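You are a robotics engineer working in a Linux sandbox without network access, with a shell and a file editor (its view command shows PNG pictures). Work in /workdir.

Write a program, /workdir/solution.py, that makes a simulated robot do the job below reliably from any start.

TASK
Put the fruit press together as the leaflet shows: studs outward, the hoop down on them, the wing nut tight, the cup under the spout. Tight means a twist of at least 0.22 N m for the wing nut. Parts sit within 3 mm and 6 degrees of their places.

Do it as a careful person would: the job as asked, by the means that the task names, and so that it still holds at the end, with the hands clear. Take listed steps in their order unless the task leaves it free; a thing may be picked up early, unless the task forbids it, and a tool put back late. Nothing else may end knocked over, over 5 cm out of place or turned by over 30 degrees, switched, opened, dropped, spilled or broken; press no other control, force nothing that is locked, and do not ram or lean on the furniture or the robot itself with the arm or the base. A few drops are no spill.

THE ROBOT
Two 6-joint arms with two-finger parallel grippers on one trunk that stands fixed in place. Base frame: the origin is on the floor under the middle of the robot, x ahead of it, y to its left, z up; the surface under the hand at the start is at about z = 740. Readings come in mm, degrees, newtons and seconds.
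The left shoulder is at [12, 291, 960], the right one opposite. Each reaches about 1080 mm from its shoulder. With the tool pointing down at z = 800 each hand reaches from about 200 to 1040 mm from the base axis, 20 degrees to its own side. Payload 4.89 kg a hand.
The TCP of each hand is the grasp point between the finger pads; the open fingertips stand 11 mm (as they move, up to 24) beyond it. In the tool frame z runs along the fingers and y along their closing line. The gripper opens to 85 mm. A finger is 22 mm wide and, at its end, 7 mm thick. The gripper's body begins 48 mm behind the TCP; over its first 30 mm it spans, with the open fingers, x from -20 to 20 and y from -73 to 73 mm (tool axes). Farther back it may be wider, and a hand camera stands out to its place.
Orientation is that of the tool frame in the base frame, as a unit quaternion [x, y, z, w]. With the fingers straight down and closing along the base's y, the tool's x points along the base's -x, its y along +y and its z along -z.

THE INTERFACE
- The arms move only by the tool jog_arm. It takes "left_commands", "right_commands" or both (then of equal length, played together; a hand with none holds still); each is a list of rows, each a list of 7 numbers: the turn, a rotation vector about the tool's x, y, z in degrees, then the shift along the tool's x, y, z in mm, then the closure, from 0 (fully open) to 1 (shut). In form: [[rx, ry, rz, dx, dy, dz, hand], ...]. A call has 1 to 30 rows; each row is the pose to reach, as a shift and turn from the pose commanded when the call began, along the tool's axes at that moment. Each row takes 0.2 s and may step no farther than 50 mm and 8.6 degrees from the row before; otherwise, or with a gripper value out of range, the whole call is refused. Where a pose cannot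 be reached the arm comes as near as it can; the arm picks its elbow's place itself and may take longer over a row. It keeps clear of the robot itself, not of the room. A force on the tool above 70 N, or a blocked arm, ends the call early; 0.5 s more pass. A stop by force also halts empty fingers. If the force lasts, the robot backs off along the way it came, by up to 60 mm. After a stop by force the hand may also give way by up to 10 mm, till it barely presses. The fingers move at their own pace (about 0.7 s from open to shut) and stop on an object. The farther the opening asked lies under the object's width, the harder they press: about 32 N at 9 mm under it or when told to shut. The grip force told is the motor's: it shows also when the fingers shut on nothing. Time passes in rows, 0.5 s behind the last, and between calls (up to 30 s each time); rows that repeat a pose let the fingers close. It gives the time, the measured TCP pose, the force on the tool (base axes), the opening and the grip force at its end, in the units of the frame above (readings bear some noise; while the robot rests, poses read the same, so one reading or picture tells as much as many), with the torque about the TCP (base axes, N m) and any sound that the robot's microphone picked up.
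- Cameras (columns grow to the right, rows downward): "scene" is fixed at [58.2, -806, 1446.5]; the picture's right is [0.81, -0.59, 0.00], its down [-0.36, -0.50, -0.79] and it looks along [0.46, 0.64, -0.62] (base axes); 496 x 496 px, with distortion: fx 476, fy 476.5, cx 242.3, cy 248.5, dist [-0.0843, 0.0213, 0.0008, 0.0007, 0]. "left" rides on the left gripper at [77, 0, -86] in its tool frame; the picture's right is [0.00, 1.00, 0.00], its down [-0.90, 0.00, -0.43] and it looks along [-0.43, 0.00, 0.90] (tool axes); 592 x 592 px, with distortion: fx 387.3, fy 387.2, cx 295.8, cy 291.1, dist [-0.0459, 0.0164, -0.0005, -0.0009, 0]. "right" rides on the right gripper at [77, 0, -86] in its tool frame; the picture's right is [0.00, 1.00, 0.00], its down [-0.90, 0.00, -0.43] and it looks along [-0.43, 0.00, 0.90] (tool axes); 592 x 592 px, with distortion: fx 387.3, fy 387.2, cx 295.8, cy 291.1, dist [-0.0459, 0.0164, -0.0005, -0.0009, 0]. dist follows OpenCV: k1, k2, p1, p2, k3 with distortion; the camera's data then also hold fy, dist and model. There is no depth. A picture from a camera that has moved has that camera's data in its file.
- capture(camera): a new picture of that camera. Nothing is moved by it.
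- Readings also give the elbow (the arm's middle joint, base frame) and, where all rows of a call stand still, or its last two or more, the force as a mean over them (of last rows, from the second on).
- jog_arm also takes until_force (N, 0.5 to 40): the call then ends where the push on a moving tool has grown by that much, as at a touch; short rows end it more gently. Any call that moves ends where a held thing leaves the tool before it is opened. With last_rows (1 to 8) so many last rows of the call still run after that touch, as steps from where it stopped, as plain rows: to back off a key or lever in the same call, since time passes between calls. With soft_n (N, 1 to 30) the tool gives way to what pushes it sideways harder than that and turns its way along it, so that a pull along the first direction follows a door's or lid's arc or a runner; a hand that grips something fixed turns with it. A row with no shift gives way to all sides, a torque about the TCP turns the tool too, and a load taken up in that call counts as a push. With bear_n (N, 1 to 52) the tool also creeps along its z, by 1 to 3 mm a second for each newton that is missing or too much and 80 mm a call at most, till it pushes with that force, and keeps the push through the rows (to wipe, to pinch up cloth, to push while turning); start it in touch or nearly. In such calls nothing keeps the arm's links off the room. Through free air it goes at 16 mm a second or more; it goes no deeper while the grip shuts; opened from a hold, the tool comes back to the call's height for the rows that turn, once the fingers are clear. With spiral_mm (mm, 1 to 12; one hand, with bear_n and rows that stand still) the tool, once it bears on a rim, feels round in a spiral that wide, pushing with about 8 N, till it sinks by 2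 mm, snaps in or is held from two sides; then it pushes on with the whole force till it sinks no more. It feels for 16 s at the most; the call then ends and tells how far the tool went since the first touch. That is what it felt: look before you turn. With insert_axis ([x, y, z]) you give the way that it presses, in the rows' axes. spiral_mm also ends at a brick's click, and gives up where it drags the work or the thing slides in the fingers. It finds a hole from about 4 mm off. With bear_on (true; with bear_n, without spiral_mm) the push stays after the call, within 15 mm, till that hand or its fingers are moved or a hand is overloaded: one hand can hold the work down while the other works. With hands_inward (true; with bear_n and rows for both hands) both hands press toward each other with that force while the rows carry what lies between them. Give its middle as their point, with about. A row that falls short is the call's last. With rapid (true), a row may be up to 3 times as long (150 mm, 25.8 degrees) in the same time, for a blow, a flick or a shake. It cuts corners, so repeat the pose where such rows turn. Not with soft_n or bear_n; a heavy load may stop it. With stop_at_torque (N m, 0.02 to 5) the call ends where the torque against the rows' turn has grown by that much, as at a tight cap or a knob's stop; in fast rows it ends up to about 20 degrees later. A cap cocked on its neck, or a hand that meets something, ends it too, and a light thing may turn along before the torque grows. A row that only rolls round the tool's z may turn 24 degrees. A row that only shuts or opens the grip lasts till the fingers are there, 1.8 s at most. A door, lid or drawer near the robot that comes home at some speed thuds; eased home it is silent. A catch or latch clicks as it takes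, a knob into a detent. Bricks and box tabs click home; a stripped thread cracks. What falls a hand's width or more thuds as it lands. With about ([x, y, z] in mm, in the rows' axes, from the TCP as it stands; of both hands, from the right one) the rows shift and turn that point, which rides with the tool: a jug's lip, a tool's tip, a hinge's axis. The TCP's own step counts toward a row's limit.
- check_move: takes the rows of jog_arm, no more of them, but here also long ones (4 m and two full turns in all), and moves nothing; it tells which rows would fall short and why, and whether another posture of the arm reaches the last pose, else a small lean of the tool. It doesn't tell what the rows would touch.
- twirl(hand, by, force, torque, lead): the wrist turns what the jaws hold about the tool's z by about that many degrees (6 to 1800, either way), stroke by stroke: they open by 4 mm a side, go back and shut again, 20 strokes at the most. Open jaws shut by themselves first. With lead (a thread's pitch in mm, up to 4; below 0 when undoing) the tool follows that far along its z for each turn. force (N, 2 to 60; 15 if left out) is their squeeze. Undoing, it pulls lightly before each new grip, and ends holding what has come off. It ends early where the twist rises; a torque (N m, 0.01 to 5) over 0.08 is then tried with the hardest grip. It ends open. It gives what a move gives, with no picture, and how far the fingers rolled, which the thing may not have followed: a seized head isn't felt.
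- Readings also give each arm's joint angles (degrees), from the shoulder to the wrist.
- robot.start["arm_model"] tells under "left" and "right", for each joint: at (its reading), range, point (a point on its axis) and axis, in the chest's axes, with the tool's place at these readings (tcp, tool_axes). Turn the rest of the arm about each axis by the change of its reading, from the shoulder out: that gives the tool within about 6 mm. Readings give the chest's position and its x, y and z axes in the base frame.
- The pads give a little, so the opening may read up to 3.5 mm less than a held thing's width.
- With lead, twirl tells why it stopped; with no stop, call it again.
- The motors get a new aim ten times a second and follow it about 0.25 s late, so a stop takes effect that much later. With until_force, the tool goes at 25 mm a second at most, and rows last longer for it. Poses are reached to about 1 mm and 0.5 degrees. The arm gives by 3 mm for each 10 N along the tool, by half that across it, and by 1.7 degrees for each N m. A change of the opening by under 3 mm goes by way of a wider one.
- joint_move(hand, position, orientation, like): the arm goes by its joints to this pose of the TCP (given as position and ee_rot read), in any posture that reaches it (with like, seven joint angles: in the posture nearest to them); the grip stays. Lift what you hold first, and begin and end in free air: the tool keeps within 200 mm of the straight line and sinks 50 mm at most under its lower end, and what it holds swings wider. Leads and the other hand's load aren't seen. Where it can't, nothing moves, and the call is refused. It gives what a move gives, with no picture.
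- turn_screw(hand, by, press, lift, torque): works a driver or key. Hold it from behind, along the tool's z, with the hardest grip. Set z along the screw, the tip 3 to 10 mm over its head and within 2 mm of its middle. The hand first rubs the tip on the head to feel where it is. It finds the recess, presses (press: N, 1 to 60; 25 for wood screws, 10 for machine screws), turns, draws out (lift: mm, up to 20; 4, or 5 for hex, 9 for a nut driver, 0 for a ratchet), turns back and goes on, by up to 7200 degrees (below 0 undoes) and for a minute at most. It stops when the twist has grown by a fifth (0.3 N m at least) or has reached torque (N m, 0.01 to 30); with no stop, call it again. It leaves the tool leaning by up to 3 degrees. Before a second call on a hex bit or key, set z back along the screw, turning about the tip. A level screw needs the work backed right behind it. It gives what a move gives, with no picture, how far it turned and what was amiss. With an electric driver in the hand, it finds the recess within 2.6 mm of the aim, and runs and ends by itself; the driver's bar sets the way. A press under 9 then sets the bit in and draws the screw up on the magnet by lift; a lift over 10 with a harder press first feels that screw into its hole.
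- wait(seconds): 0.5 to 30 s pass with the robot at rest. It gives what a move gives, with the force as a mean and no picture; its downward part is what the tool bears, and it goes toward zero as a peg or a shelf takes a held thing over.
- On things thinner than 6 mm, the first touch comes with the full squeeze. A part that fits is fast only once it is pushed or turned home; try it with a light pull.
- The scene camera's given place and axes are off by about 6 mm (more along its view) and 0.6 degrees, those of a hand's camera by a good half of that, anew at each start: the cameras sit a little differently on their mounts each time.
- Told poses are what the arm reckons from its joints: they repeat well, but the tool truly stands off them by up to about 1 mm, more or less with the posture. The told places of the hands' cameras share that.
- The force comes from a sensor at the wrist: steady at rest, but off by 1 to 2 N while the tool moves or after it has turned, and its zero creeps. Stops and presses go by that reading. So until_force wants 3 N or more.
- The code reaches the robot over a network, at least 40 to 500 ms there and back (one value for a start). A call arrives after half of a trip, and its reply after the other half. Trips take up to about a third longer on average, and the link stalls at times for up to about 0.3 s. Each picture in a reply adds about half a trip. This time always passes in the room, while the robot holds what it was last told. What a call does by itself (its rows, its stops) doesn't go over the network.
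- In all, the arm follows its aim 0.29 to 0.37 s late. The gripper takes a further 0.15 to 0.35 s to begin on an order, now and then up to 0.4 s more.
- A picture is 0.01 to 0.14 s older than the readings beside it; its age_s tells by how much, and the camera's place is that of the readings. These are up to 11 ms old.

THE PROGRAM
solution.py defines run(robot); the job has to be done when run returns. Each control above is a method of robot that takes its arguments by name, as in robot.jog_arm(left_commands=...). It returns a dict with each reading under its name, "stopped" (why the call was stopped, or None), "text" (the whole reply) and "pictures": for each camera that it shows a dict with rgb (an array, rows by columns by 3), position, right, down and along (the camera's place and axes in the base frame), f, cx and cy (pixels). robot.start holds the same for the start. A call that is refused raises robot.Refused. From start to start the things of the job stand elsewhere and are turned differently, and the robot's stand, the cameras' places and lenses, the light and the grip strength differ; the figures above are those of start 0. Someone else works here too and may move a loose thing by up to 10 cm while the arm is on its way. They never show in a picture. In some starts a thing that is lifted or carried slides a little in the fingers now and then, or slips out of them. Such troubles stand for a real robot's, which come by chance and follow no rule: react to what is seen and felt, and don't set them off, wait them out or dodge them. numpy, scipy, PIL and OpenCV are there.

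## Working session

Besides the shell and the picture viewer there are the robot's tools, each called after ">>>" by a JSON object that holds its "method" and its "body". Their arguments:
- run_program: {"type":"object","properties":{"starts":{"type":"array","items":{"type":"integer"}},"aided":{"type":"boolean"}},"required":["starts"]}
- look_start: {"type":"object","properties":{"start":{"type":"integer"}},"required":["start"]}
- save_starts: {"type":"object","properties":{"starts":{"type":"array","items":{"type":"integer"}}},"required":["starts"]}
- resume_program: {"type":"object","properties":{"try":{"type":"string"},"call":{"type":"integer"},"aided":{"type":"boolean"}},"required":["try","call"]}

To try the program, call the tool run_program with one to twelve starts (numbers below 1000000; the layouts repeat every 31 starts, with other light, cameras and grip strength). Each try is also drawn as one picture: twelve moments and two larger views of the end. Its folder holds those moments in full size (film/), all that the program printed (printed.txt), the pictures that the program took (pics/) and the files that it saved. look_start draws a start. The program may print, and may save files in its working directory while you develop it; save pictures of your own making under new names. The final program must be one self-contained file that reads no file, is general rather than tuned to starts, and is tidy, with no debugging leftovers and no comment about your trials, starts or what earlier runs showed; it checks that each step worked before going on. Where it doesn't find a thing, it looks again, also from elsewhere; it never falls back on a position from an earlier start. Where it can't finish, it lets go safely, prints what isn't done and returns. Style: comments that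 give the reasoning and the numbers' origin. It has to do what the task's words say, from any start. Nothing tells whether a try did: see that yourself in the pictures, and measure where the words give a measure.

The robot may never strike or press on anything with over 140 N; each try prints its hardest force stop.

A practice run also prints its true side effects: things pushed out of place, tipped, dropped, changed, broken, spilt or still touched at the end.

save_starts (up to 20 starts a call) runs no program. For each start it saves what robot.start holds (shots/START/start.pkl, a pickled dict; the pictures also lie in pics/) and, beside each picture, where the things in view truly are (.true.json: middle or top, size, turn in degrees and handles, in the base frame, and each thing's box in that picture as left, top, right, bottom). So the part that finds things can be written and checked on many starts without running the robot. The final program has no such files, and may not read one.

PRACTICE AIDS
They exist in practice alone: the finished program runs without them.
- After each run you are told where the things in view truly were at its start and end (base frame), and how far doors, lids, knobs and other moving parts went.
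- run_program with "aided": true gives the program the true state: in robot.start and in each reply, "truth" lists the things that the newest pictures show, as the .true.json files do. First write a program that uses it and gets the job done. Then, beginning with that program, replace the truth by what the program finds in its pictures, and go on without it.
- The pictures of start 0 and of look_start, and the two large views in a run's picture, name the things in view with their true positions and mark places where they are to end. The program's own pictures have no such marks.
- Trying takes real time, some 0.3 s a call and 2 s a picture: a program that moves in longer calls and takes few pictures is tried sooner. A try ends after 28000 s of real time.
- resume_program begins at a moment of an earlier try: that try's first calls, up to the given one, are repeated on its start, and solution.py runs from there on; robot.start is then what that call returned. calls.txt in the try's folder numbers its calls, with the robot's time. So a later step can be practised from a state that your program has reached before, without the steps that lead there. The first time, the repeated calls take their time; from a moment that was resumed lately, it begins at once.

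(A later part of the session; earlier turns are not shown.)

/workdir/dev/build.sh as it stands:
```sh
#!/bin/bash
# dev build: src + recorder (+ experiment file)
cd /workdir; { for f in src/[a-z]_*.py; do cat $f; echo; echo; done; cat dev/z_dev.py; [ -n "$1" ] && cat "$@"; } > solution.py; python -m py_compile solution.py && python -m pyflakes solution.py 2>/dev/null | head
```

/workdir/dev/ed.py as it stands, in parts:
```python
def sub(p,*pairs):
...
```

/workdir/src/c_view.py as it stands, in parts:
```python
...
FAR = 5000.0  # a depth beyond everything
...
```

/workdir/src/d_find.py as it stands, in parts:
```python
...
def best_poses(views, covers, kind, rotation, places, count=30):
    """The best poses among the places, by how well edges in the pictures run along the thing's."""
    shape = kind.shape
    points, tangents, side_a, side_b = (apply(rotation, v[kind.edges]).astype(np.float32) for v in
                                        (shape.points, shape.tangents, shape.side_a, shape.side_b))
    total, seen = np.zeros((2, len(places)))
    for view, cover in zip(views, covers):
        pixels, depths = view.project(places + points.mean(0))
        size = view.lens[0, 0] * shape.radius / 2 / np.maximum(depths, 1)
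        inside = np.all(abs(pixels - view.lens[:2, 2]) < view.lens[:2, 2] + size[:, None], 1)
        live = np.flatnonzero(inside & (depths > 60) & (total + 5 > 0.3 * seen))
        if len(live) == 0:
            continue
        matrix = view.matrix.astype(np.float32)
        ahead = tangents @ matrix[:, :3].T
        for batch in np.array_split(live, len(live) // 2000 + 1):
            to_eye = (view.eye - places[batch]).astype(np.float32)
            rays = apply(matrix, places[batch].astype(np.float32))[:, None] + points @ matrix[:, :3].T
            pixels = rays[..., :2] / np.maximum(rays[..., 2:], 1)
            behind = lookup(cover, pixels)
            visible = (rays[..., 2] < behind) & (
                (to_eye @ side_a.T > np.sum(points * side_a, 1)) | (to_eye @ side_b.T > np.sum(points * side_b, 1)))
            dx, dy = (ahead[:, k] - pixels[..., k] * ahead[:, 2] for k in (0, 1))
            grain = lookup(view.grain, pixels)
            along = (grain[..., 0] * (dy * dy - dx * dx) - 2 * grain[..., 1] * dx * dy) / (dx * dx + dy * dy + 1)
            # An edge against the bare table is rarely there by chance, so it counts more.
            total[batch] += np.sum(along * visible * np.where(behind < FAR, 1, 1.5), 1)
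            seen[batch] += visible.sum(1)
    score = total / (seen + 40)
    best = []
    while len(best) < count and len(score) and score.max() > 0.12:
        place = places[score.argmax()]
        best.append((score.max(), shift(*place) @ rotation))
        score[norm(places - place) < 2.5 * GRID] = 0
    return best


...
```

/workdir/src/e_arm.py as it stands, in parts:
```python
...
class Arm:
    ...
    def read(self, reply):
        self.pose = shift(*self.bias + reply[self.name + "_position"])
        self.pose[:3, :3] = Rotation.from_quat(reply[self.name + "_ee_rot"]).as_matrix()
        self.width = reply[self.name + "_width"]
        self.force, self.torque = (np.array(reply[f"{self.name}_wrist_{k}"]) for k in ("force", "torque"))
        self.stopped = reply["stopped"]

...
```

```bash
cd /workdir; cat dev/z_dev.py; cat dev/lib.py; cat dev/ed.py; cat dev/n.sh; cat tmp/d3.py
```

```text
# ================= DEV ONLY
import pickle as _pk, time as _tm, os as _os, sys as _sys, traceback as _tb
np.set_printoptions(suppress=True, precision=1, linewidth=200)
cv2.setNumThreads(1)
_N=[0]; _LOG=[]; _CLK=[0.]; _QUIET=[True]
def _fmt(x):
    if isinstance(x,(float,np.floating)): return '%.2f'%x
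    if isinstance(x,np.ndarray): return '['+' '.join('%.1f'%v for v in x.ravel()).replace('-0.0','0').replace('0.0','0')+']' if 0 else '['+' '.join('%g'%(round(float(v),1)+0) for v in x.ravel())+']'
    return str(x)
def note(*a):
    t='%d '%_N[0]+' '.join(map(_fmt,a))
    if _QUIET[0]: open('notes.txt','a').write(t+'\n')
    else: print(t)
def snapshot(job,name='snap'):
    if not _QUIET[0]: return
    _JOB[:]=[job]
    b=job.bench; seats=[s for ss in STEPS for s in ss]
    _pk.dump(dict(things=[(t.kind.name,t.pose,seats.index(t.seat) if t.seat else None,t.lead) for t in b.things],table=b.table.shape.corners,middle=b.middle,
        cams=[(a.camera.correction,a.camera.casts) for a in b.arms],arms=[(a.bias,a.pictures,a.hold,b.things.index(a.load) if a.load in b.things else None,a.opening) for a in b.arms]),open(name+'%d.pkl'%_N[0],'wb'))
    if name=='snap': note('snap t=%.0f'%_CLK[0])
def restore(job,fn):
    d=_pk.load(open(fn,'rb')); b=job.bench; seats=[s for ss in STEPS for s in ss]
    K={k.name:k for k in list(globals().values()) if isinstance(k,Kind)}
    for n,p,s,l in d['things']:
        t=Thing(K[n],p); t.seat=None if s is None else seats[s]; t.lead=l; b.things.append(t)
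    b.press=b.things[0]; lo,hi=d['table'].min(0),d['table'].max(0); b.middle=d['middle']
    b.table=Body(Shape(200).box(lo[0],hi[0],lo[1],hi[1],lo[2],hi[2]).finish(),np.eye(4))
    for a,(c,k) in zip(b.arms,d['cams']): a.camera.correction,a.camera.casts=c,k
    for a,(bi,n,h,l,o) in zip(b.arms,d.get('arms',[])):
        a.pose=shift(*bi-a.bias)@a.pose; a.bias,a.pictures,a.hold,a.load,a.opening=bi,n,h,None if l is None else b.things[l],o
_JOB=[]; _look=Arm.look
def _look2(s):
    v=_look(s)
    if _JOB and _QUIET[0]: _os.makedirs('at',exist_ok=True); snapshot(_JOB[0],'at/')
    return v
Arm.look=_look2
def _strip(r):
    r=dict(r)
    if r.get('pictures'): r['pictures']={k:{a:b for a,b in v.items() if a!='rgb'} for k,v in r['pictures'].items()}
    return r
class _Rec:
    def __init__(s,robot):
        s._r=robot; s.start=robot.start; s.Refused=robot.Refused; s._f=open('log.pkl','wb'); _pk.dump(('start',{},_strip(s.start)),s._f)
    def __getattr__(s,name):
        def call(**kw):
            try: r=getattr(s._r,name)(**kw)
            except s.Refused as e: note('REFUSED',name,e); _pk.dump((name,kw,str(e)),s._f); raise
            _N[0]+=1; _CLK[0]=r.get('clock',_CLK[0]); s.last=r
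            _pk.dump((name,kw,_strip(r)),s._f); s._f.flush()
            if r.get('stopped') and 'until_force' not in kw and 'stop_at_torque' not in kw: note('STOPPED',r['stopped'])
            return r
        return call
_run=run
def run(robot):
    t0=_tm.time(); c0=_tm.process_time(); robot=_Rec(robot)
    try:
        if 'experiment' in globals(): experiment(robot)
        else: _run(robot)
    except Exception: note('EXC',_tb.format_exc()[-900:]); print(_tb.format_exc()[-300:])
    note('END real %.0f cpu %.0f clock %.0f'%(_tm.time()-t0,_tm.process_time()-c0,_CLK[0]))
DEBUG=[]
import sys,pickle,time,glob,os
for f in sorted(glob.glob('/workdir/src/[a-z]_*.py')): exec(compile(open(f).read(),f,'exec'))
np.set_printoptions(suppress=True,precision=2,linewidth=160)
def sheet(ims,cols,fn='/workdir/tmp/a.png'):
    ims=list(ims)
    while len(ims)%cols: ims.append(ims[0]*0)
    cv2.imwrite(fn,np.vstack([np.hstack(ims[i:i+cols]) for i in range(0,len(ims),cols)]))
def overlay(v,bodies,size=592,crop=None,gam=.8,dot=10,others=None):
    c,s=np.array([296,296.]),296
    if crop is not None: c=v.project(np.array(crop[:3],float))[0]; s=crop[3]*387/norm(v.eye-crop[:3])
    k=size/(2*s); M=np.array([[-k,0,size/2+k*c[0]],[0,-k,size/2+k*c[1]]])
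    im=cv2.warpAffine((255*(v.image[:,:,::-1]/255.)**gam).astype(np.uint8),M,(size,size),flags=cv2.INTER_CUBIC)
    for i,b in enumerate(bodies):
        for m in matches(b,[v],others or bodies,2):
            for p in m.pixels@M[:,:2].T+M[:,2]: cv2.circle(im,(int(p[0]*16),int(p[1]*16)),dot,[(0,255,0),(255,255,0),(255,0,255),(255,100,50)][i%4],-1,cv2.LINE_AA,4)
    return im
def loadsurvey(s):
    D=pickle.load(open(sorted(glob.glob(f'/workdir/runs/0[01][089]_start{s}/log.pkl'))[0],'rb'))
    C={h:Camera() for h in HANDS}; V=[]
    for l in D['log']:
        T=np.eye(4); T[:3,3],T[:3,:3]=l['pose']
        V.append(View(l['pic'],C[l['h']],Body(hand_shape(85),T)))
    return D,C,V
KINDS={k.name:k for k in list(globals().values()) if isinstance(k,Kind)}
def loadworld(s):
    D,C,V=loadsurvey(s); W=pickle.load(open(f'/workdir/tmp/world{s}.pkl','rb'))
    for h in C: C[h].correction=W['mounts'][h]
    return D,C,V,[Thing(KINDS[n],p) for n,p in W['things']]
exec(compile(open('/workdir/dev/z_dev.py').read(),'z_dev','exec')); _QUIET[0]=False
np.set_printoptions(suppress=True,precision=2,linewidth=160)
def rundir(r): return sorted(glob.glob(f'/workdir/runs/{r}*'),key=len)[0] if not os.path.isdir(r) else r
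@functools.lru_cache(4)
def readlog(r):
    f=open(rundir(r)+'/log.pkl','rb'); L=[]
    while 1:
        try: L.append(pickle.load(f))
        except EOFError: break
    L=[l for l in L if not isinstance(l[2],str)]
    for k in ('left','right','scene'):
        P=[l[2]['pictures'][k] for l in L if k in (l[2].get('pictures') or {})]
        for p,fn in zip(P[::-1],sorted(glob.glob(rundir(r)+f'/pics/*_{k}.png'),key=lambda x:-int(os.path.basename(x).split('_')[0]))): p['file']=fn
    return L
def withpics(r,n,reply):
    reply=dict(reply)
    if reply.get('pictures'): reply['pictures']={k:dict(v,rgb=cv2.imread(v['file'])[:,:,::-1]) for k,v in reply['pictures'].items()}
    return reply
def raw(r,ns=None,size=444,cols=4):
    L=readlog(r); ns=[n for n in (ns or range(1,len(L))) if n<len(L) and L[n][2].get('pictures')]
    ims=[cv2.resize(cv2.imread(list(L[n][2]['pictures'].values())[0]['file'])[::-1,::-1],(size,size),interpolation=cv2.INTER_AREA) for n in ns]
    for n,i in zip(ns,ims): cv2.putText(i,str(n),(5,18),0,.6,(255,255,255),2)
    sheet(ims,min(cols,len(ims)))
class EndOfLog(BaseException): pass
class Replay:
    """Gives back the recorded replies from call n on, whatever is asked."""
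    class Refused(Exception): pass
    def __init__(s,r,n=0,stop=None):
        s.r=r; s.L=readlog(r); _N[0]=n; s.stop=stop or len(s.L)-1
        s.start={}
        for l in s.L[:n+1]: s.start.update(l[2])
    def __getattr__(s,name):
        def call(**kw):
            if _N[0]>=s.stop or s.L[_N[0]+1][0]!=name: raise EndOfLog(_N[0],name)
            _N[0]+=1; return withpics(s.r,_N[0],s.L[_N[0]][2])
        return call
def snaps(r): return sorted(int(os.path.basename(f)[4:-4]) for f in glob.glob(rundir(r)+'/snap*.pkl'))
def jobat(r,n,stop=None):
    k=max(x for x in snaps(r) if x<=n); job=Job(Replay(r,k,stop)); restore(job,rundir(r)+'/snap%d.pkl'%k); return job
def viewat(r,n,job=None):
    job=job or jobat(r,max(n,snaps(r)[0])); L=readlog(r); rep=withpics(r,n,L[n][2]); h=list(rep['pictures'])[0]; a=job.bench.arms[HANDS.index(h)]
    st={}
    for l in L[:n+1]: st.update(l[2])
    a.read(st); return View(rep['pictures'][h],a.camera,a.hand())
def at(r,n):
    """job, arm, view at picture n"""
    job=Job(Replay(r,n)); restore(job,rundir(r)+'/at/%d.pkl'%n); v=viewat(r,n,job)
    return job,[a for a in job.bench.arms if a.camera is v.camera][0],v
def viewsbetween(r,a,b,job):
    L=readlog(r); return [viewat(r,n,job) for n in range(a,b+1) if L[n][0]=='capture' and L[n][1]['camera']!='scene']
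def truthfit(kind,c,V,known,play=ANYHOW):
    """best pose of a thing near a point, searched with no colour or confirmation tests"""
    S=Search(V,[t for t in known if t.kind is PRESS],np.r_[c[:2],TABLE+2]-(80,80,0),np.r_[c[:2],TABLE+150]+(80,80,0),Body(Shape(200).box(0,1500,-1200,1200,600,1200).finish(),np.eye(4)))
    return S
def sub(p,*pairs):
    import glob
    p=glob.glob('/workdir/src/'+p+'_*.py')[0]; s=open(p).read()
    for a,b in zip(pairs[::2],pairs[1::2]):
        if isinstance(a,tuple):
            assert s.count(a[0])==1,(p,a,s.count(a[0]))
            i=s.index(a[0]); j=s.index(a[1],i+1) if a[1] else len(s); s=s[:i]+b+s[j:]
        else:
            assert s.count(a)==1,(p,a,s.count(a))
            s=s.replace(a,b)
    open(p,'w').write(s)
#!/bin/bash
# n.sh run from to
awk -v a=$2 -v b=$3 '$1>=a && $1<=b' /workdir/runs/$1/notes.txt | grep -vE "snap t|~|  other" | sed 's/array//g; s/; the commanded pose.*//' | cut -c1-190
exec(open('/workdir/dev/lib.py').read())
import json,resource
note=lambda *a:None
class Done(Exception): pass
for r in sys.argv[1:]:
    t0=time.time(); DEBUG[:]=[]
    if '_' in r:
        s=int(r.split('start')[1]); L=readlog(r); job=Job(Replay(r,0)); b=job.bench
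        ns=[n for n in range(4,min(len(L),75)) if L[n][0]=='capture'][:18]
        def look_at(*a):
            if not ns: raise Done
            return viewat(r,ns.pop(0),job)
        b.look_at=look_at
        try: b.explore()
        except Done: pass
    else:
        s=int(r); D,C,V,W=loadworld(s)
        class R: start=D['start']
        job=Job(R()); b=job.bench; b.press=W[0]; b.things=[t for t in W if t.kind in(PRESS,LEAFLET)]; b.table=table_top(V); b.gather(V,b.press.pose[:3,3],900)
    acc=[(w,t) for t,w,k in DEBUG if t in b.things and t.kind not in (LEAFLET,RACK)]; rej=[(w,t) for t,w,k in DEBUG if t not in b.things]
    f=lambda e:'%s %.2f/%.2f'%(e[1].kind.name[:5],e[0],e[1].support)
    print(r,'missing',[(k.name,c) for k,c in b.missing()],'leaflet',len(b.all(LEAFLET)),'low',[f(e) for e in sorted(acc,key=lambda e:e[0])[:2]],'rej',[f(e)+str(e[1].centre.round()) for e in sorted(rej,key=lambda e:-e[0])[:1]],
      'fallen',[(t.centre.round(),round(float(t.support),2)) for t in b.things if t.kind in PINCHES and not t.stands],'%ds %dMB'%(time.time()-t0,resource.getrusage(0).ru_maxrss/1000),flush=True)
```

```bash
cd /workdir; ls -t tmp | head -20; ls runs | wc -l; du -sh runs; df -h . | tail -1; cat $(ls -t tmp/*.py | head -1)
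```

```text
st19.pkl
t.py
a.png
o1.txt
o2.txt
w27_0.pkl
w8_0.pkl
w28_0.pkl
mon.txt
sl.py
d3.py
tx.py
v1.py
pl.py
far.py
src_v1
h3.py
n1.py
h2.py
c2.py
52
1.8G	runs
/dev/vda        252G  3.4G   78G   5% /
exec(open('/workdir/dev/lib.py').read())
D,C,V,W=loadworld(19); c=np.array([558,364,766.]); rack=[t for t in W if t.kind is RACK][0]; y0=heading(rack.pose[:,0])
R=[]
for yaw in (y0+90,y0-90):
  for sp in (40,60,-40,-60):
    t=Thing(STAVE,shift(*c)@turn(Z,yaw)@turn(X,90)@turn(Z,sp)@shift(*-STAVE.shape.centre)); settle(t,V,W,ANYHOW,(7,3)); R.append(t)
t=max(R,key=lambda t:t.support); print([round(float(t.support),2) for t in R],t.centre,t.pose[2],t.bottom,t.clearance(rack,5))
pickle.dump(t.pose,open('tmp/st19.pkl','wb'))
S=Search(V,W,c-(150,150,24),c+(150,150,170),table_top(V))
print('free',S.free(t,3),'conf',S.confirmed(t),DEBUG[-1][1:])
t0=time.time()
tilts,spins=STAVE.tumbles[0]; rots=[r for a in tilts for s in spins for r in yaws(STAVE,turn(X,a)@turn(Z,s))]
rk=sorted([e for r in rots for e in best_poses(V,S.covers,STAVE,r,np.vstack([S.places(STAVE,r,l) for l in (740,750)]))],key=lambda e:-e[0]); print(len(rk),time.time()-t0)
def near(p): return norm(apply(p,49*Z)-apply(t.pose,49*Z)),min(angle(p[:3,2],t.pose[:3,2]),angle(-p[:3,2],t.pose[:3,2])),min(angle(p[:3,1],t.pose[:3,1]),angle(-p[:3,1],t.pose[:3,1]))
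n=0
for i,(s,p) in enumerate(rk):
    d=near(p)
    if i<4 or (d[0]<8 and d[1]<10 and d[2]<25 and (n:=n+1)<5):
        q=Thing(STAVE,p); f=S.free(q,5); settle(q,V,W,ANYHOW,(7,3)); print(i,round(s,2),np.round(d),f,q.support,np.round(near(q.pose)))
```

```bash
cd /workdir; cp -r src tmp/src_v2; python - <<'E'
exec(open('dev/ed.py').read())
sub('d',"    total, seen = np.zeros((2, len(places)))\n","""    # Edges along the thing and across it are summed apart: a rail of the rack has only the first.
    lengthwise = abs(shape.tangents[kind.edges, shape.size.argmax()]) > 0.7
    groups = np.c_[lengthwise, ~lengthwise].astype(np.float32)
    total, seen = np.zeros((2, len(places), 2))
""","(total + 5 > 0.3 * seen))","(total.sum(1) + 5 > 0.3 * seen.sum(1)))",
"np.sum(along * visible * np.where(behind < FAR, 1, 1.5), 1)","along * visible * np.where(behind < FAR, 1, 1.5) @ groups",
"visible.sum(1)\n    score = total / (seen + 40)","visible @ groups\n    score = np.sort(total / (seen + 20)) @ (0.75, 0.25)")
E
python tmp/t.py
```

```text
[0.72, 0.73, 0.46, 0.43, 0.46, 0.42, 0.73, 0.73] [558.18 365.34 766.06] [  0.63   0.77   0.   763.38] 749.6369977002008 -2.130039508103421
free True conf True (np.float64(0.6670025310881906), np.int64(5))
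2684 6.876095533370972
0 0.46 [2. 0. 9.] True 0.725254241282089 [0. 0. 0.]
1 0.43 [ 3.  0. 21.] True 0.4773236160888201 [ 6.  2. 19.]
2 0.41 [3. 0. 9.] True 0.7258722805822556 [0. 0. 0.]
3 0.41 [ 3.  8. 22.] True 0.5029757463722538 [ 5.  1. 20.]
4 0.4 [ 3.  4. 21.] True 0.7270392231163808 [0. 0. 0.]
6 0.38 [ 3.  4. 21.] True 0.7252894906853163 [0. 0. 0.]
8 0.38 [ 6.  8. 11.] True 0.7266478014871869 [0. 0. 0.]
10 0.37 [ 3.  8. 21.] True 0.7251877873222624 [0. 0. 0.]
```

```bash
cd /workdir; cat dev/par.sh; sed -i 's/score.max() > 0.12/score.max() > 0.08/' src/d_find.py; time dev/par.sh tmp/d3.py 0 1 2 3 6 7 8 10 12 13 16 19 24 26 27 28 2>&1 | sed 's/array//g' | cut -c1-260
```

```text
#!/bin/bash
# par.sh script args... : split the args over two processes
export OMP_NUM_THREADS=1 OPENBLAS_NUM_THREADS=1
s=$1; shift; a=("$@"); n=$(( (${#a[@]}+1)/2 ))
python3 $s "${a[@]:0:$n}" > /workdir/tmp/o1.txt 2>&1 &
python3 $s "${a[@]:$n}" > /workdir/tmp/o2.txt 2>&1; wait
cat /workdir/tmp/o1.txt /workdir/tmp/o2.txt | sed 's/array//g; s/np.float64//g'
Still running in the background as job /tmp/bash_jobs.1000/99568ddef92e (pid 8316).
```

```bash
cat /tmp/bash_jobs.1000/99568ddef92e/stdout
```

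```text
#!/bin/bash
# par.sh script args... : split the args over two processes
export OMP_NUM_THREADS=1 OPENBLAS_NUM_THREADS=1
s=$1; shift; a=("$@"); n=$(( (${#a[@]}+1)/2 ))
python3 $s "${a[@]:0:$n}" > /workdir/tmp/o1.txt 2>&1 &
python3 $s "${a[@]:$n}" > /workdir/tmp/o2.txt 2>&1; wait
cat /workdir/tmp/o1.txt /workdir/tmp/o2.txt | sed 's/array//g; s/np.float64//g'
0 missing [] leaflet 1 low ['stave 0.45/0.66', 'stave 0.48/0.70'] rej [] fallen [] 29s 422MB
1 missing [] leaflet 1 low ['stave 0.38/0.61', 'stave 0.43/0.54'] rej [] fallen [] 28s 422MB
2 missing [] leaflet 1 low ['stave 0.40/0.59', 'stave 0.41/0.55'] rej ['stave 0.01/0.57[ 302. -692.  789.]'] fallen [] 27s 431MB
3 missing [] leaflet 1 low ['stave 0.43/0.69', 'stave 0.49/0.63'] rej [] fallen [] 28s 488MB
6 missing [] leaflet 1 low ['stave 0.36/0.54', 'stave 0.40/0.54'] rej [] fallen [] 29s 488MB
7 missing [] leaflet 1 low ['wing  0.43/0.59', 'stave 0.50/0.65'] rej ['stave 0.06/0.41[ 489. -486.  789.]'] fallen [(([735., 443., 752.]), 0.79)] 110s 504MB
8 missing [] leaflet 1 low ['wing  0.38/0.43', 'stave 0.46/0.64'] rej ['stave 0.01/0.45[1066. -561.  789.]'] fallen [(([772., 377., 747.]), 0.77), (([866., 401., 748.]), 0.67)] 127s 506MB
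10 missing [] leaflet 1 low ['stave 0.37/0.60', 'stave 0.43/0.65'] rej ['stave 0.01/0.56[ 830. -712.  789.]'] fallen [(([517., 326., 759.]), 0.86)] 101s 506MB
12 missing [] leaflet 1 low ['stave 0.50/0.66', 'stave 0.52/0.59'] rej [] fallen [(([476., 457., 747.]), 0.82)] 87s 420MB
13 missing [] leaflet 1 low ['wing  0.49/0.57', 'stave 0.50/0.61'] rej ['stave 0.01/0.42[1196.  278.  789.]'] fallen [(([673., 511., 748.]), 0.8), (([684., 445., 748.]), 0.75)] 98s 466MB
16 missing [] leaflet 1 low ['stave 0.43/0.49', 'stave 0.47/0.57'] rej [] fallen [] 30s 466MB
19 missing [] leaflet 1 low ['stave 0.52/0.65', 'stave 0.53/0.69'] rej ['stave 0.01/0.43[1006. -610.  789.]'] fallen [(([558., 365., 766.]), 0.72)] 92s 507MB
24 missing [] leaflet 1 low ['stave 0.41/0.59', 'stave 0.47/0.65'] rej ['stave 0.05/0.41[ 440. -427.  789.]'] fallen [(([629., 656., 757.]), 0.73)] 114s 507MB
26 missing [] leaflet 1 low ['stave 0.39/0.55', 'press 0.47/0.56'] rej [] fallen [(([314., 165., 752.]), 0.74)] 100s 514MB
27 missing [] leaflet 1 low ['stave 0.58/0.69', 'stave 0.58/0.71'] rej [] fallen [(([606., 288., 747.]), 0.81)] 76s 514MB
28 missing [] leaflet 1 low ['stave 0.50/0.71', 'stave 0.52/0.66'] rej ['stave 0.05/0.64[ 495. -735.  789.]'] fallen [(([750., 375., 752.]), 0.81), (([731., 384., 756.]), 0.81)] 106s 514MB
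```

```bash
cd /workdir; dev/build.sh
```

```text
(no output)
```

>>> {"method": "run_program", "body": {"starts": [132,143,151,152,153,125,130,148]}}

```text
start 132: the program ran to its end; ended at 1798 s after 746 calls; force stops 0; side effects: none; picture: runs/022_start132/film.png
truly, at the start (base frame, mm): press base middle [820.0, 194.0, 825.0], turned -90.0 degrees; basket stave middle [629.0, 727.0, 789.0], turned -121.0 degrees; basket stave middle [727.0, 576.0, 789.0], turned 80.0 degrees; basket stave middle [585.0, 422.0, 789.0], turned -80.0 degrees; basket stave middle [771.0, 377.0, 747.0], turned 75.0 degrees; basket stave middle [596.0, 562.0, 789.0], turned 31.0 degrees; basket stave middle [746.0, 684.0, 789.0], turned -115.0 degrees; basket stave middle [698.0, 700.0, 789.0], turned -33.0 degrees; basket stave middle [619.0, 369.0, 789.0], turned -157.0 degrees; basket stave middle [864.0, 402.0, 748.0], turned -86.0 degrees; basket stave middle [743.0, 438.0, 789.0], turned 5.0 degrees; iron hoop middle [872.0, 550.0, 748.0], turned -3.0 degrees; half round board middle [645.0, -250.0, 754.0], turned 117.0 degrees; notched block middle [601.0, -61.0, 757.0], turned -175.0 degrees; plain block middle [953.0, -268.0, 757.0], turned -167.0 degrees; half round board middle [804.0, -69.0, 754.0], turned -70.0 degrees
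truly, at the end (base frame, mm): press base middle [820.0, 194.0, 825.0], turned -90.0 degrees; basket stave middle [887.0, 279.0, 853.0], turned 126.0 degrees; basket stave middle [888.0, 182.0, 853.0], turned 54.0 degrees; basket stave middle [903.0, 230.0, 853.0], turned 90.0 degrees; basket stave middle [736.0, 230.0, 853.0], turned -90.0 degrees; basket stave middle [846.0, 151.0, 853.0], turned 19.0 degrees; basket stave middle [753.0, 279.0, 853.0], turned -126.0 degrees; basket stave middle [795.0, 308.0, 853.0], turned -162.0 degrees; basket stave middle [846.0, 310.0, 853.0], turned 162.0 degrees; basket stave middle [752.0, 181.0, 853.0], turned -54.0 degrees; basket stave middle [794.0, 151.0, 853.0], turned -18.0 degrees; iron hoop middle [818.0, 231.0, 878.0], turned -36.0 degrees; half round board middle [781.0, 230.0, 818.0], turned 91.0 degrees; notched block middle [819.0, 258.0, 835.0], turned -89.0 degrees; plain block middle [793.0, 229.0, 861.0], turned 0.0 degrees; half round board middle [860.0, 231.0, 818.0], turned -90.0 degrees
Trying again: the wing nut has shifted in the hand.
Trying again: the cup does not go in.
The press is put together.

start 143: the program ran to its end; ended at 1249 s after 598 calls; force stops 0; side effects: none; picture: runs/022_start143/film.png
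truly, at the start (base frame, mm): press base middle [736.0, 147.0, 825.0], turned -88.0 degrees; basket stave middle [481.0, 413.0, 789.0], turned 28.0 degrees; basket stave middle [790.0, 356.0, 789.0], turned 16.0 degrees; basket stave middle [647.0, 640.0, 789.0], turned -130.0 degrees; basket stave middle [494.0, 513.0, 789.0], turned -62.0 degrees; basket stave middle [574.0, 637.0, 789.0], turned 76.0 degrees; basket stave middle [734.0, 377.0, 789.0], turned -75.0 degrees; basket stave middle [659.0, 361.0, 789.0], turned 148.0 degrees; basket stave middle [558.0, 364.0, 766.0], turned 0.0 degrees; basket stave middle [612.0, 711.0, 789.0], turned 166.0 degrees; basket stave middle [482.0, 172.0, 789.0], turned -26.0 degrees; iron hoop middle [814.0, 576.0, 748.0], turned 162.0 degrees; half round board middle [519.0, -154.0, 754.0], turned -81.0 degrees; notched block middle [666.0, -63.0, 757.0], turned 96.0 degrees; plain block middle [832.0, -147.0, 757.0], turned -99.0 degrees; half round board middle [630.0, -183.0, 754.0], turned -81.0 degrees
truly, at the end (base frame, mm): press base middle [736.0, 147.0, 825.0], turned -88.0 degrees; basket stave middle [764.0, 105.0, 853.0], turned 20.0 degrees; basket stave middle [712.0, 104.0, 853.0], turned -16.0 degrees; basket stave middle [801.0, 234.0, 853.0], turned 128.0 degrees; basket stave middle [818.0, 186.0, 853.0], turned 92.0 degrees; basket stave middle [804.0, 137.0, 853.0], turned 56.0 degrees; basket stave middle [757.0, 264.0, 853.0], turned 164.0 degrees; basket stave middle [706.0, 261.0, 853.0], turned -160.0 degrees; basket stave middle [558.0, 364.0, 766.0], turned 0.0 degrees; basket stave middle [666.0, 230.0, 853.0], turned -124.0 degrees; basket stave middle [669.0, 132.0, 853.0],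 turned -52.0 degrees; iron hoop middle [814.0, 576.0, 748.0], turned 162.0 degrees; half round board middle [772.0, 185.0, 818.0], turned -88.0 degrees; notched block middle [736.0, 155.0, 835.0], turned 93.0 degrees; plain block middle [707.0, 181.0, 861.0], turned 2.0 degrees; half round board middle [696.0, 182.0, 818.0], turned 92.0 degrees
Trying again: the stave does not go in.
Not done: stave, hoop, wing nut, cup

start 151: the program ran to its end; ended at 1371 s after 638 calls; force stops 0; side effects: none; picture: runs/022_start151/film.png
truly, at the start (base frame, mm): press base middle [751.0, 164.0, 825.0], turned -90.0 degrees; basket stave middle [492.0, 400.0, 789.0], turned 127.0 degrees; basket stave middle [681.0, 645.0, 789.0], turned 50.0 degrees; basket stave middle [481.0, 470.0, 789.0], turned 29.0 degrees; basket stave middle [527.0, 661.0, 789.0], turned -50.0 degrees; basket stave middle [814.0, 353.0, 789.0], turned 3.0 degrees; basket stave middle [651.0, 521.0, 789.0], turned -178.0 degrees; basket stave middle [751.0, 359.0, 789.0], turned -180.0 degrees; basket stave middle [644.0, 461.0, 789.0], turned -109.0 degrees; basket stave middle [608.0, 289.0, 747.0], turned 12.0 degrees; basket stave middle [528.0, 88.0, 789.0], turned -77.0 degrees; iron hoop middle [797.0, 484.0, 748.0], turned 7.0 degrees; half round board middle [534.0, -154.0, 754.0], turned 80.0 degrees; notched block middle [770.0, -96.0, 757.0], turned -105.0 degrees; plain block middle [752.0, -169.0, 757.0], turned -91.0 degrees; half round board middle [642.0, -151.0, 754.0], turned -96.0 degrees
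truly, at the end (base frame, mm): press base middle [751.0, 164.0, 825.0], turned -90.0 degrees; basket stave middle [776.0, 279.0, 853.0], turned 162.0 degrees; basket stave middle [819.0, 152.0, 853.0], turned 54.0 degrees; basket stave middle [725.0, 120.0, 853.0], turned -18.0 degrees; basket stave middle [777.0, 121.0, 853.0], turned 19.0 degrees; basket stave middle [684.0, 150.0, 853.0], turned -54.0 degrees; basket stave middle [818.0, 249.0, 853.0], turned 126.0 degrees; basket stave middle [683.0, 249.0, 853.0], turned -126.0 degrees; basket stave middle [834.0, 200.0, 853.0], turned 90.0 degrees; basket stave middle [667.0, 200.0, 853.0], turned -90.0 degrees; basket stave middle [725.0, 279.0, 853.0], turned -162.0 degrees; iron hoop middle [751.0, 199.0, 878.0], turned 151.0 degrees; half round board middle [712.0, 199.0, 818.0], turned 91.0 degrees; notched block middle [751.0, 228.0, 835.0], turned -91.0 degrees; plain block middle [779.0, 200.0, 861.0], turned 179.0 degrees; half round board middle [788.0, 199.0, 818.0], turned -90.0 degrees
The press is put together.

start 152: the program ran to its end; ended at 1359 s after 647 calls; force stops 0; side effects: none; picture: runs/022_start152/film.png
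truly, at the start (base frame, mm): press base middle [790.0, -61.0, 825.0], turned -88.0 degrees; basket stave middle [752.0, 375.0, 752.0], turned 122.0 degrees; basket stave middle [733.0, 384.0, 756.0], turned 126.0 degrees; basket stave middle [859.0, 152.0, 789.0], turned 56.0 degrees; basket stave middle [798.0, 138.0, 789.0], turned -106.0 degrees; basket stave middle [713.0, 196.0, 789.0], turned -136.0 degrees; basket stave middle [612.0, 297.0, 799.0], turned 109.0 degrees; basket stave middle [529.0, 201.0, 789.0], turned -72.0 degrees; basket stave middle [637.0, 496.0, 789.0], turned 126.0 degrees; basket stave middle [725.0, 408.0, 789.0], turned -59.0 degrees; basket stave middle [558.0, -59.0, 789.0], turned -122.0 degrees; iron hoop middle [881.0, 313.0, 748.0], turned -108.0 degrees; half round board middle [573.0, -375.0, 754.0], turned 66.0 degrees; notched block middle [591.0, -256.0, 757.0], turned 87.0 degrees; plain block middle [827.0, -357.0, 757.0], turned -90.0 degrees; half round board middle [707.0, -318.0, 754.0], turned -91.0 degrees
truly, at the end (base frame, mm): press base middle [790.0, -61.0, 825.0], turned -88.0 degrees; basket stave middle [719.0, 20.0, 853.0], turned -124.0 degrees; basket stave middle [705.0, -29.0, 853.0], turned -88.0 degrees; basket stave middle [723.0, -77.0, 853.0], turned -52.0 degrees; basket stave middle [766.0, -106.0, 853.0], turned -15.0 degrees; basket stave middle [759.0, 52.0, 853.0], turned -160.0 degrees; basket stave middle [811.0, 54.0, 853.0], turned 165.0 degrees; basket stave middle [858.0, -72.0, 853.0], turned 56.0 degrees; basket stave middle [818.0, -103.0, 853.0], turned 20.0 degrees; basket stave middle [854.0, 27.0, 853.0], turned 128.0 degrees; basket stave middle [872.0, -22.0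, 853.0], turned 93.0 degrees; iron hoop middle [789.0, -27.0, 878.0], turned -136.0 degrees; half round board middle [750.0, -27.0, 818.0], turned 93.0 degrees; notched block middle [786.0, 2.0, 835.0], turned 93.0 degrees; plain block middle [760.0, -26.0, 861.0], turned -177.0 degrees; half round board middle [828.0, -23.0, 818.0], turned -88.0 degrees
Trying again: the plain block is not where it was.
Trying again: the stave is not where it was.
The press is put together.

start 153: the program ran to its end; ended at 1312 s after 683 calls; force stops 0; side effects: none; picture: runs/022_start153/film.png
truly, at the start (base frame, mm): press base middle [719.0, -11.0, 825.0], turned -91.0 degrees; basket stave middle [449.0, 246.0, 789.0], turned 20.0 degrees; basket stave middle [632.0, 482.0, 789.0], turned -97.0 degrees; basket stave middle [807.0, 240.0, 789.0], turned 51.0 degrees; basket stave middle [607.0, 233.0, 789.0], turned 81.0 degrees; basket stave middle [430.0, 525.0, 789.0], turned -41.0 degrees; basket stave middle [636.0, 371.0, 747.0], turned 114.0 degrees; basket stave middle [702.0, 244.0, 789.0], turned -87.0 degrees; basket stave middle [738.0, 189.0, 789.0], turned -9.0 degrees; basket stave middle [665.0, 223.0, 789.0], turned 107.0 degrees; iron hoop middle [783.0, 395.0, 748.0], turned -100.0 degrees; half round board middle [470.0, -237.0, 754.0], turned 120.0 degrees; notched block middle [777.0, -210.0, 757.0], turned -90.0 degrees; plain block middle [741.0, -256.0, 757.0], turned -95.0 degrees; half round board middle [596.0, -286.0, 754.0], turned -85.0 degrees; notched block middle [703.0, -312.0, 757.0], turned -93.0 degrees
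truly, at the end (base frame, mm): press base middle [720.0, -11.0, 825.0], turned -91.0 degrees; basket stave middle [744.0, -55.0, 853.0], turned 17.0 degrees; basket stave middle [788.0, 73.0, 853.0], turned 125.0 degrees; basket stave middle [694.0, -54.0, 853.0], turned -19.0 degrees; basket stave middle [653.0, 74.0, 853.0], turned -127.0 degrees; basket stave middle [747.0, 103.0, 853.0], turned 161.0 degrees; basket stave middle [787.0, -25.0, 853.0], turned 53.0 degrees; basket stave middle [803.0, 24.0, 853.0], turned 89.0 degrees; basket stave middle [696.0, 104.0, 853.0], turned -163.0 degrees; basket stave middle [652.0, -23.0, 853.0], turned -55.0 degrees; basket stave middle [637.0, 26.0, 853.0], turned -90.0 degrees; iron hoop middle [721.0, 25.0, 878.0], turned 171.0 degrees; half round board middle [681.0, 26.0, 818.0], turned 90.0 degrees; notched block middle [721.0, -3.0, 835.0], turned -90.0 degrees; plain block middle [692.0, 23.0, 861.0], turned 1.0 degrees; half round board middle [758.0, 25.0, 818.0], turned -91.0 degrees
Trying again: the fingers missed the wing nut.
The press is put together.

start 125: the program ran to its end; ended at 1450 s after 558 calls; force stops 0; side effects: none; picture: runs/022_start125/film.png
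truly, at the start (base frame, mm): press base middle [765.0, -31.0, 825.0], turned -91.0 degrees; basket stave middle [530.0, 322.0, 789.0], turned 127.0 degrees; basket stave middle [716.0, 400.0, 789.0], turned 106.0 degrees; basket stave middle [541.0, 111.0, 789.0], turned -33.0 degrees; basket stave middle [610.0, 310.0, 800.0], turned -180.0 degrees; basket stave middle [615.0, 366.0, 799.0], turned 122.0 degrees; basket stave middle [614.0, 464.0, 789.0], turned 173.0 degrees; basket stave middle [557.0, 451.0, 789.0], turned 176.0 degrees; basket stave middle [541.0, 237.0, 789.0], turned 169.0 degrees; basket stave middle [601.0, 104.0, 789.0], turned 164.0 degrees; basket stave middle [635.0, 165.0, 799.0], turned -90.0 degrees; iron hoop middle [851.0, 338.0, 748.0], turned 88.0 degrees; half round board middle [579.0, -357.0, 754.0], turned -87.0 degrees; notched block middle [835.0, -275.0, 757.0], turned 22.0 degrees; plain block middle [637.0, -563.0, 757.0], turned 144.0 degrees; half round board middle [698.0, -317.0, 754.0], turned -124.0 degrees
truly, at the end (base frame, mm): press base middle [765.0, -31.0, 825.0], turned -91.0 degrees; basket stave middle [740.0, 85.0, 853.0], turned -163.0 degrees; basket stave middle [583.0, 169.0, 818.0], turned -121.0 degrees; basket stave middle [833.0, 54.0, 853.0], turned 125.0 degrees; basket stave middle [791.0, 84.0, 853.0], turned 161.0 degrees; basket stave middle [528.0, 252.0, 748.0], turned 179.0 degrees; basket stave middle [698.0, 55.0, 853.0], turned -127.0 degrees; iron hoop middle [851.0, 338.0, 748.0], turned 88.0 degrees; half round board middle [803.0, 4.0, 818.0], turned -90.0 degrees; notched block middle [765.0, 33.0, 835.0], turned -90.0 degrees; plain block middle [793.0, 5.0, 861.0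], turned 180.0 degrees; half round board middle [727.0, 6.0, 818.0], turned 90.0 degrees; notched block middle [765.0, -23.0, 835.0], turned -90.0 degrees; plain block middle [737.0, 5.0, 861.0], turned 180.0 degrees; pressure plate middle [764.0, 4.0, 887.0], turned -80.0 degrees; juice cup middle [572.0, -206.0, 757.0], turned -43.0 degrees
Trying again: the left arm stopped short: stopped in row 16 (left hand): the held thing left the tool; the commanded pose is now the measured one.
Trying again: the left arm stopped short: stopped in row 9 (left hand): the force on the tool changed by as much as was asked; the commanded pose now lies on the row's line, as far along as the tool got.
Not done: stave, stave, hoop, wing nut, cup

start 130: the program ran to its end; ended at 1462 s after 656 calls; force stops 0; side effects: none; picture: runs/022_start130/film.png
truly, at the start (base frame, mm): press base middle [911.0, -102.0, 825.0], turned -91.0 degrees; basket stave middle [805.0, 375.0, 789.0], turned -29.0 degrees; basket stave middle [979.0, 154.0, 789.0], turned -168.0 degrees; basket stave middle [665.0, 242.0, 789.0], turned -60.0 degrees; basket stave middle [713.0, 405.0, 789.0], turned 36.0 degrees; basket stave middle [679.0, 186.0, 789.0], turned 138.0 degrees; basket stave middle [830.0, 271.0, 789.0], turned 97.0 degrees; basket stave middle [676.0, 311.0, 789.0], turned -100.0 degrees; basket stave middle [890.0, 139.0, 789.0], turned 13.0 degrees; basket stave middle [756.0, 95.0, 799.0], turned -107.0 degrees; basket stave middle [795.0, 434.0, 789.0], turned -21.0 degrees; iron hoop middle [955.0, 305.0, 748.0], turned -179.0 degrees; half round board middle [796.0, -400.0, 754.0], turned -85.0 degrees; notched block middle [917.0, -506.0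, 757.0], turned 74.0 degrees; plain block middle [801.0, -296.0, 757.0], turned 84.0 degrees; half round board middle [1062.0, -547.0, 754.0], turned -64.0 degrees
truly, at the end (base frame, mm): press base middle [911.0, -102.0, 825.0], turned -91.0 degrees; basket stave middle [843.0, -113.0, 853.0], turned -55.0 degrees; basket stave middle [828.0, -64.0, 853.0], turned -91.0 degrees; basket stave middle [981.0, -19.0, 853.0], turned 125.0 degrees; basket stave middle [936.0, -145.0, 853.0], turned 17.0 degrees; basket stave middle [995.0, -68.0, 853.0], turned 89.0 degrees; basket stave middle [845.0, -15.0, 853.0], turned -127.0 degrees; basket stave middle [939.0, 13.0, 853.0], turned 161.0 degrees; basket stave middle [978.0, -117.0, 853.0], turned 52.0 degrees; basket stave middle [884.0, -145.0, 853.0], turned -20.0 degrees; basket stave middle [888.0, 13.0, 853.0], turned -163.0 degrees; iron hoop middle [911.0, -65.0, 878.0], turned 162.0 degrees; half round board middle [951.0, -66.0, 818.0], turned -91.0 degrees; notched block middle [911.0, -38.0, 835.0], turned 89.0 degrees; plain block middle [884.0, -65.0, 861.0], turned -1.0 degrees; half round board middle [873.0, -65.0, 818.0], turned 89.0 degrees
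Trying again: the wing nut is out of reach.
Trying again: the wing nut is out of reach.
Trying again: the wing nut is out of reach.
Trying again: the wing nut is out of reach.
Trying again: the wing nut is out of reach.
Trying again: the wing nut is out of reach.
Trying again: the wing nut is out of reach.
Not done: wing nut, cup

start 148: the program ran to its end; ended at 1137 s after 561 calls; force stops 0; side effects: none; picture: runs/022_start148/film.png
truly, at the start (base frame, mm): press base middle [720.0, 194.0, 825.0], turned -90.0 degrees; basket stave middle [514.0, 684.0, 789.0], turned 85.0 degrees; basket stave middle [631.0, 656.0, 756.0], turned 105.0 degrees; basket stave middle [558.0, 517.0, 799.0], turned -140.0 degrees; basket stave middle [611.0, 387.0, 789.0], turned -127.0 degrees; basket stave middle [674.0, 744.0, 789.0], turned -98.0 degrees; basket stave middle [701.0, 644.0, 789.0], turned -105.0 degrees; basket stave middle [637.0, 578.0, 789.0], turned -90.0 degrees; basket stave middle [753.0, 374.0, 789.0], turned -3.0 degrees; basket stave middle [488.0, 554.0, 789.0], turned -105.0 degrees; basket stave middle [477.0, 447.0, 789.0], turned -72.0 degrees; iron hoop middle [794.0, 511.0, 748.0], turned -94.0 degrees; half round board middle [527.0, -258.0, 754.0], turned 112.0 degrees; notched block middle [651.0, -44.0, 757.0], turned -109.0 degrees; plain block middle [852.0, -133.0, 757.0], turned -34.0 degrees; half round board middle [638.0, -177.0, 754.0], turned -86.0 degrees
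truly, at the end (base frame, mm): press base middle [720.0, 194.0, 825.0], turned -90.0 degrees; basket stave middle [787.0, 181.0, 853.0], turned 54.0 degrees; basket stave middle [653.0, 279.0, 853.0], turned -126.0 degrees; basket stave middle [695.0, 309.0, 853.0], turned -162.0 degrees; basket stave middle [637.0, 230.0, 853.0], turned -90.0 degrees; basket stave middle [653.0, 181.0, 853.0], turned -54.0 degrees; basket stave middle [695.0, 150.0, 853.0], turned -18.0 degrees; basket stave middle [746.0, 310.0, 853.0], turned 162.0 degrees; basket stave middle [746.0, 151.0, 853.0], turned 18.0 degrees; basket stave middle [788.0, 279.0, 853.0], turned 126.0 degrees; basket stave middle [804.0, 229.0, 853.0], turned 90.0 degrees; iron hoop middle [720.0, 230.0, 878.0], turned -40.0 degrees; half round board middle [681.0, 230.0, 818.0], turned 90.0 degrees; notched block middle [721.0, 202.0, 835.0], turned -90.0 degrees; plain block middle [692.0, 229.0, 861.0], turned 1.0 degrees; half round board middle [759.0, 230.0, 818.0], turned -90.0 degrees
The press is put together.
```

```bash
cd /workdir; for s in 132 143 151 152 153 125 130 148; do echo "== $s"; grep -E "TROUBLE|no move|END|gone|aside|EXC|REFUSED" runs/022_start$s/notes.txt | cut -c1-110 | head -14; done
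```

```text
== 132
346   aside [792.1 -147 744.9] [0 1 0]
406   aside [789.4 -99.6 740] [0 0 1]
467 TROUBLE the wing nut has shifted in the hand
707 TROUBLE the cup does not go in
746 END real 2559 cpu 261 clock 1798
== 143
278 TROUBLE the stave does not go in
458 no move stave
495 no move stave
531 no move stave
564 no move stave
598 END real 1625 cpu 155 clock 1249
== 151
374   aside [542.1 196.8 740] [0 0 1]
638 END real 2456 cpu 263 clock 1371
== 152
121 TROUBLE the plain block is not where it was
404 TROUBLE the stave is not where it was
423   aside [736.9 175 740] [0 0 1]
647 END real 2243 cpu 197 clock 1359
== 153
447 TROUBLE the fingers missed the wing nut
458 gone wing nut [524.2 -14.2 754.5] 0.00
683 END real 2254 cpu 142 clock 1312
== 125
318 TROUBLE the left arm stopped short: stopped in row 16 (left hand): the held thing left the tool; the comma
324 gone rack [608.6 262.1 752.8] 0.01
324 gone stave [536.9 238.3 789] 0.21
329 TROUBLE the left arm stopped short: stopped in row 9 (left hand): the force on the tool changed by as much
338 gone stave [599.7 104.6 789] 0.19
417 no move stave
455 no move stave
491 no move stave
524 no move stave
558 END real 2753 cpu 1193 clock 1450
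== 130
90   aside [785.3 -459.8 740] [0 0 1]
581 TROUBLE the wing nut is out of reach
614 TROUBLE the wing nut is out of reach
622 TROUBLE the wing nut is out of reach
630 TROUBLE the wing nut is out of reach
638 TROUBLE the wing nut is out of reach
646 TROUBLE the wing nut is out of reach
654 TROUBLE the wing nut is out of reach
656 END real 1775 cpu 87 clock 1462
== 148
561 END real 1814 cpu 163 clock 1137
```

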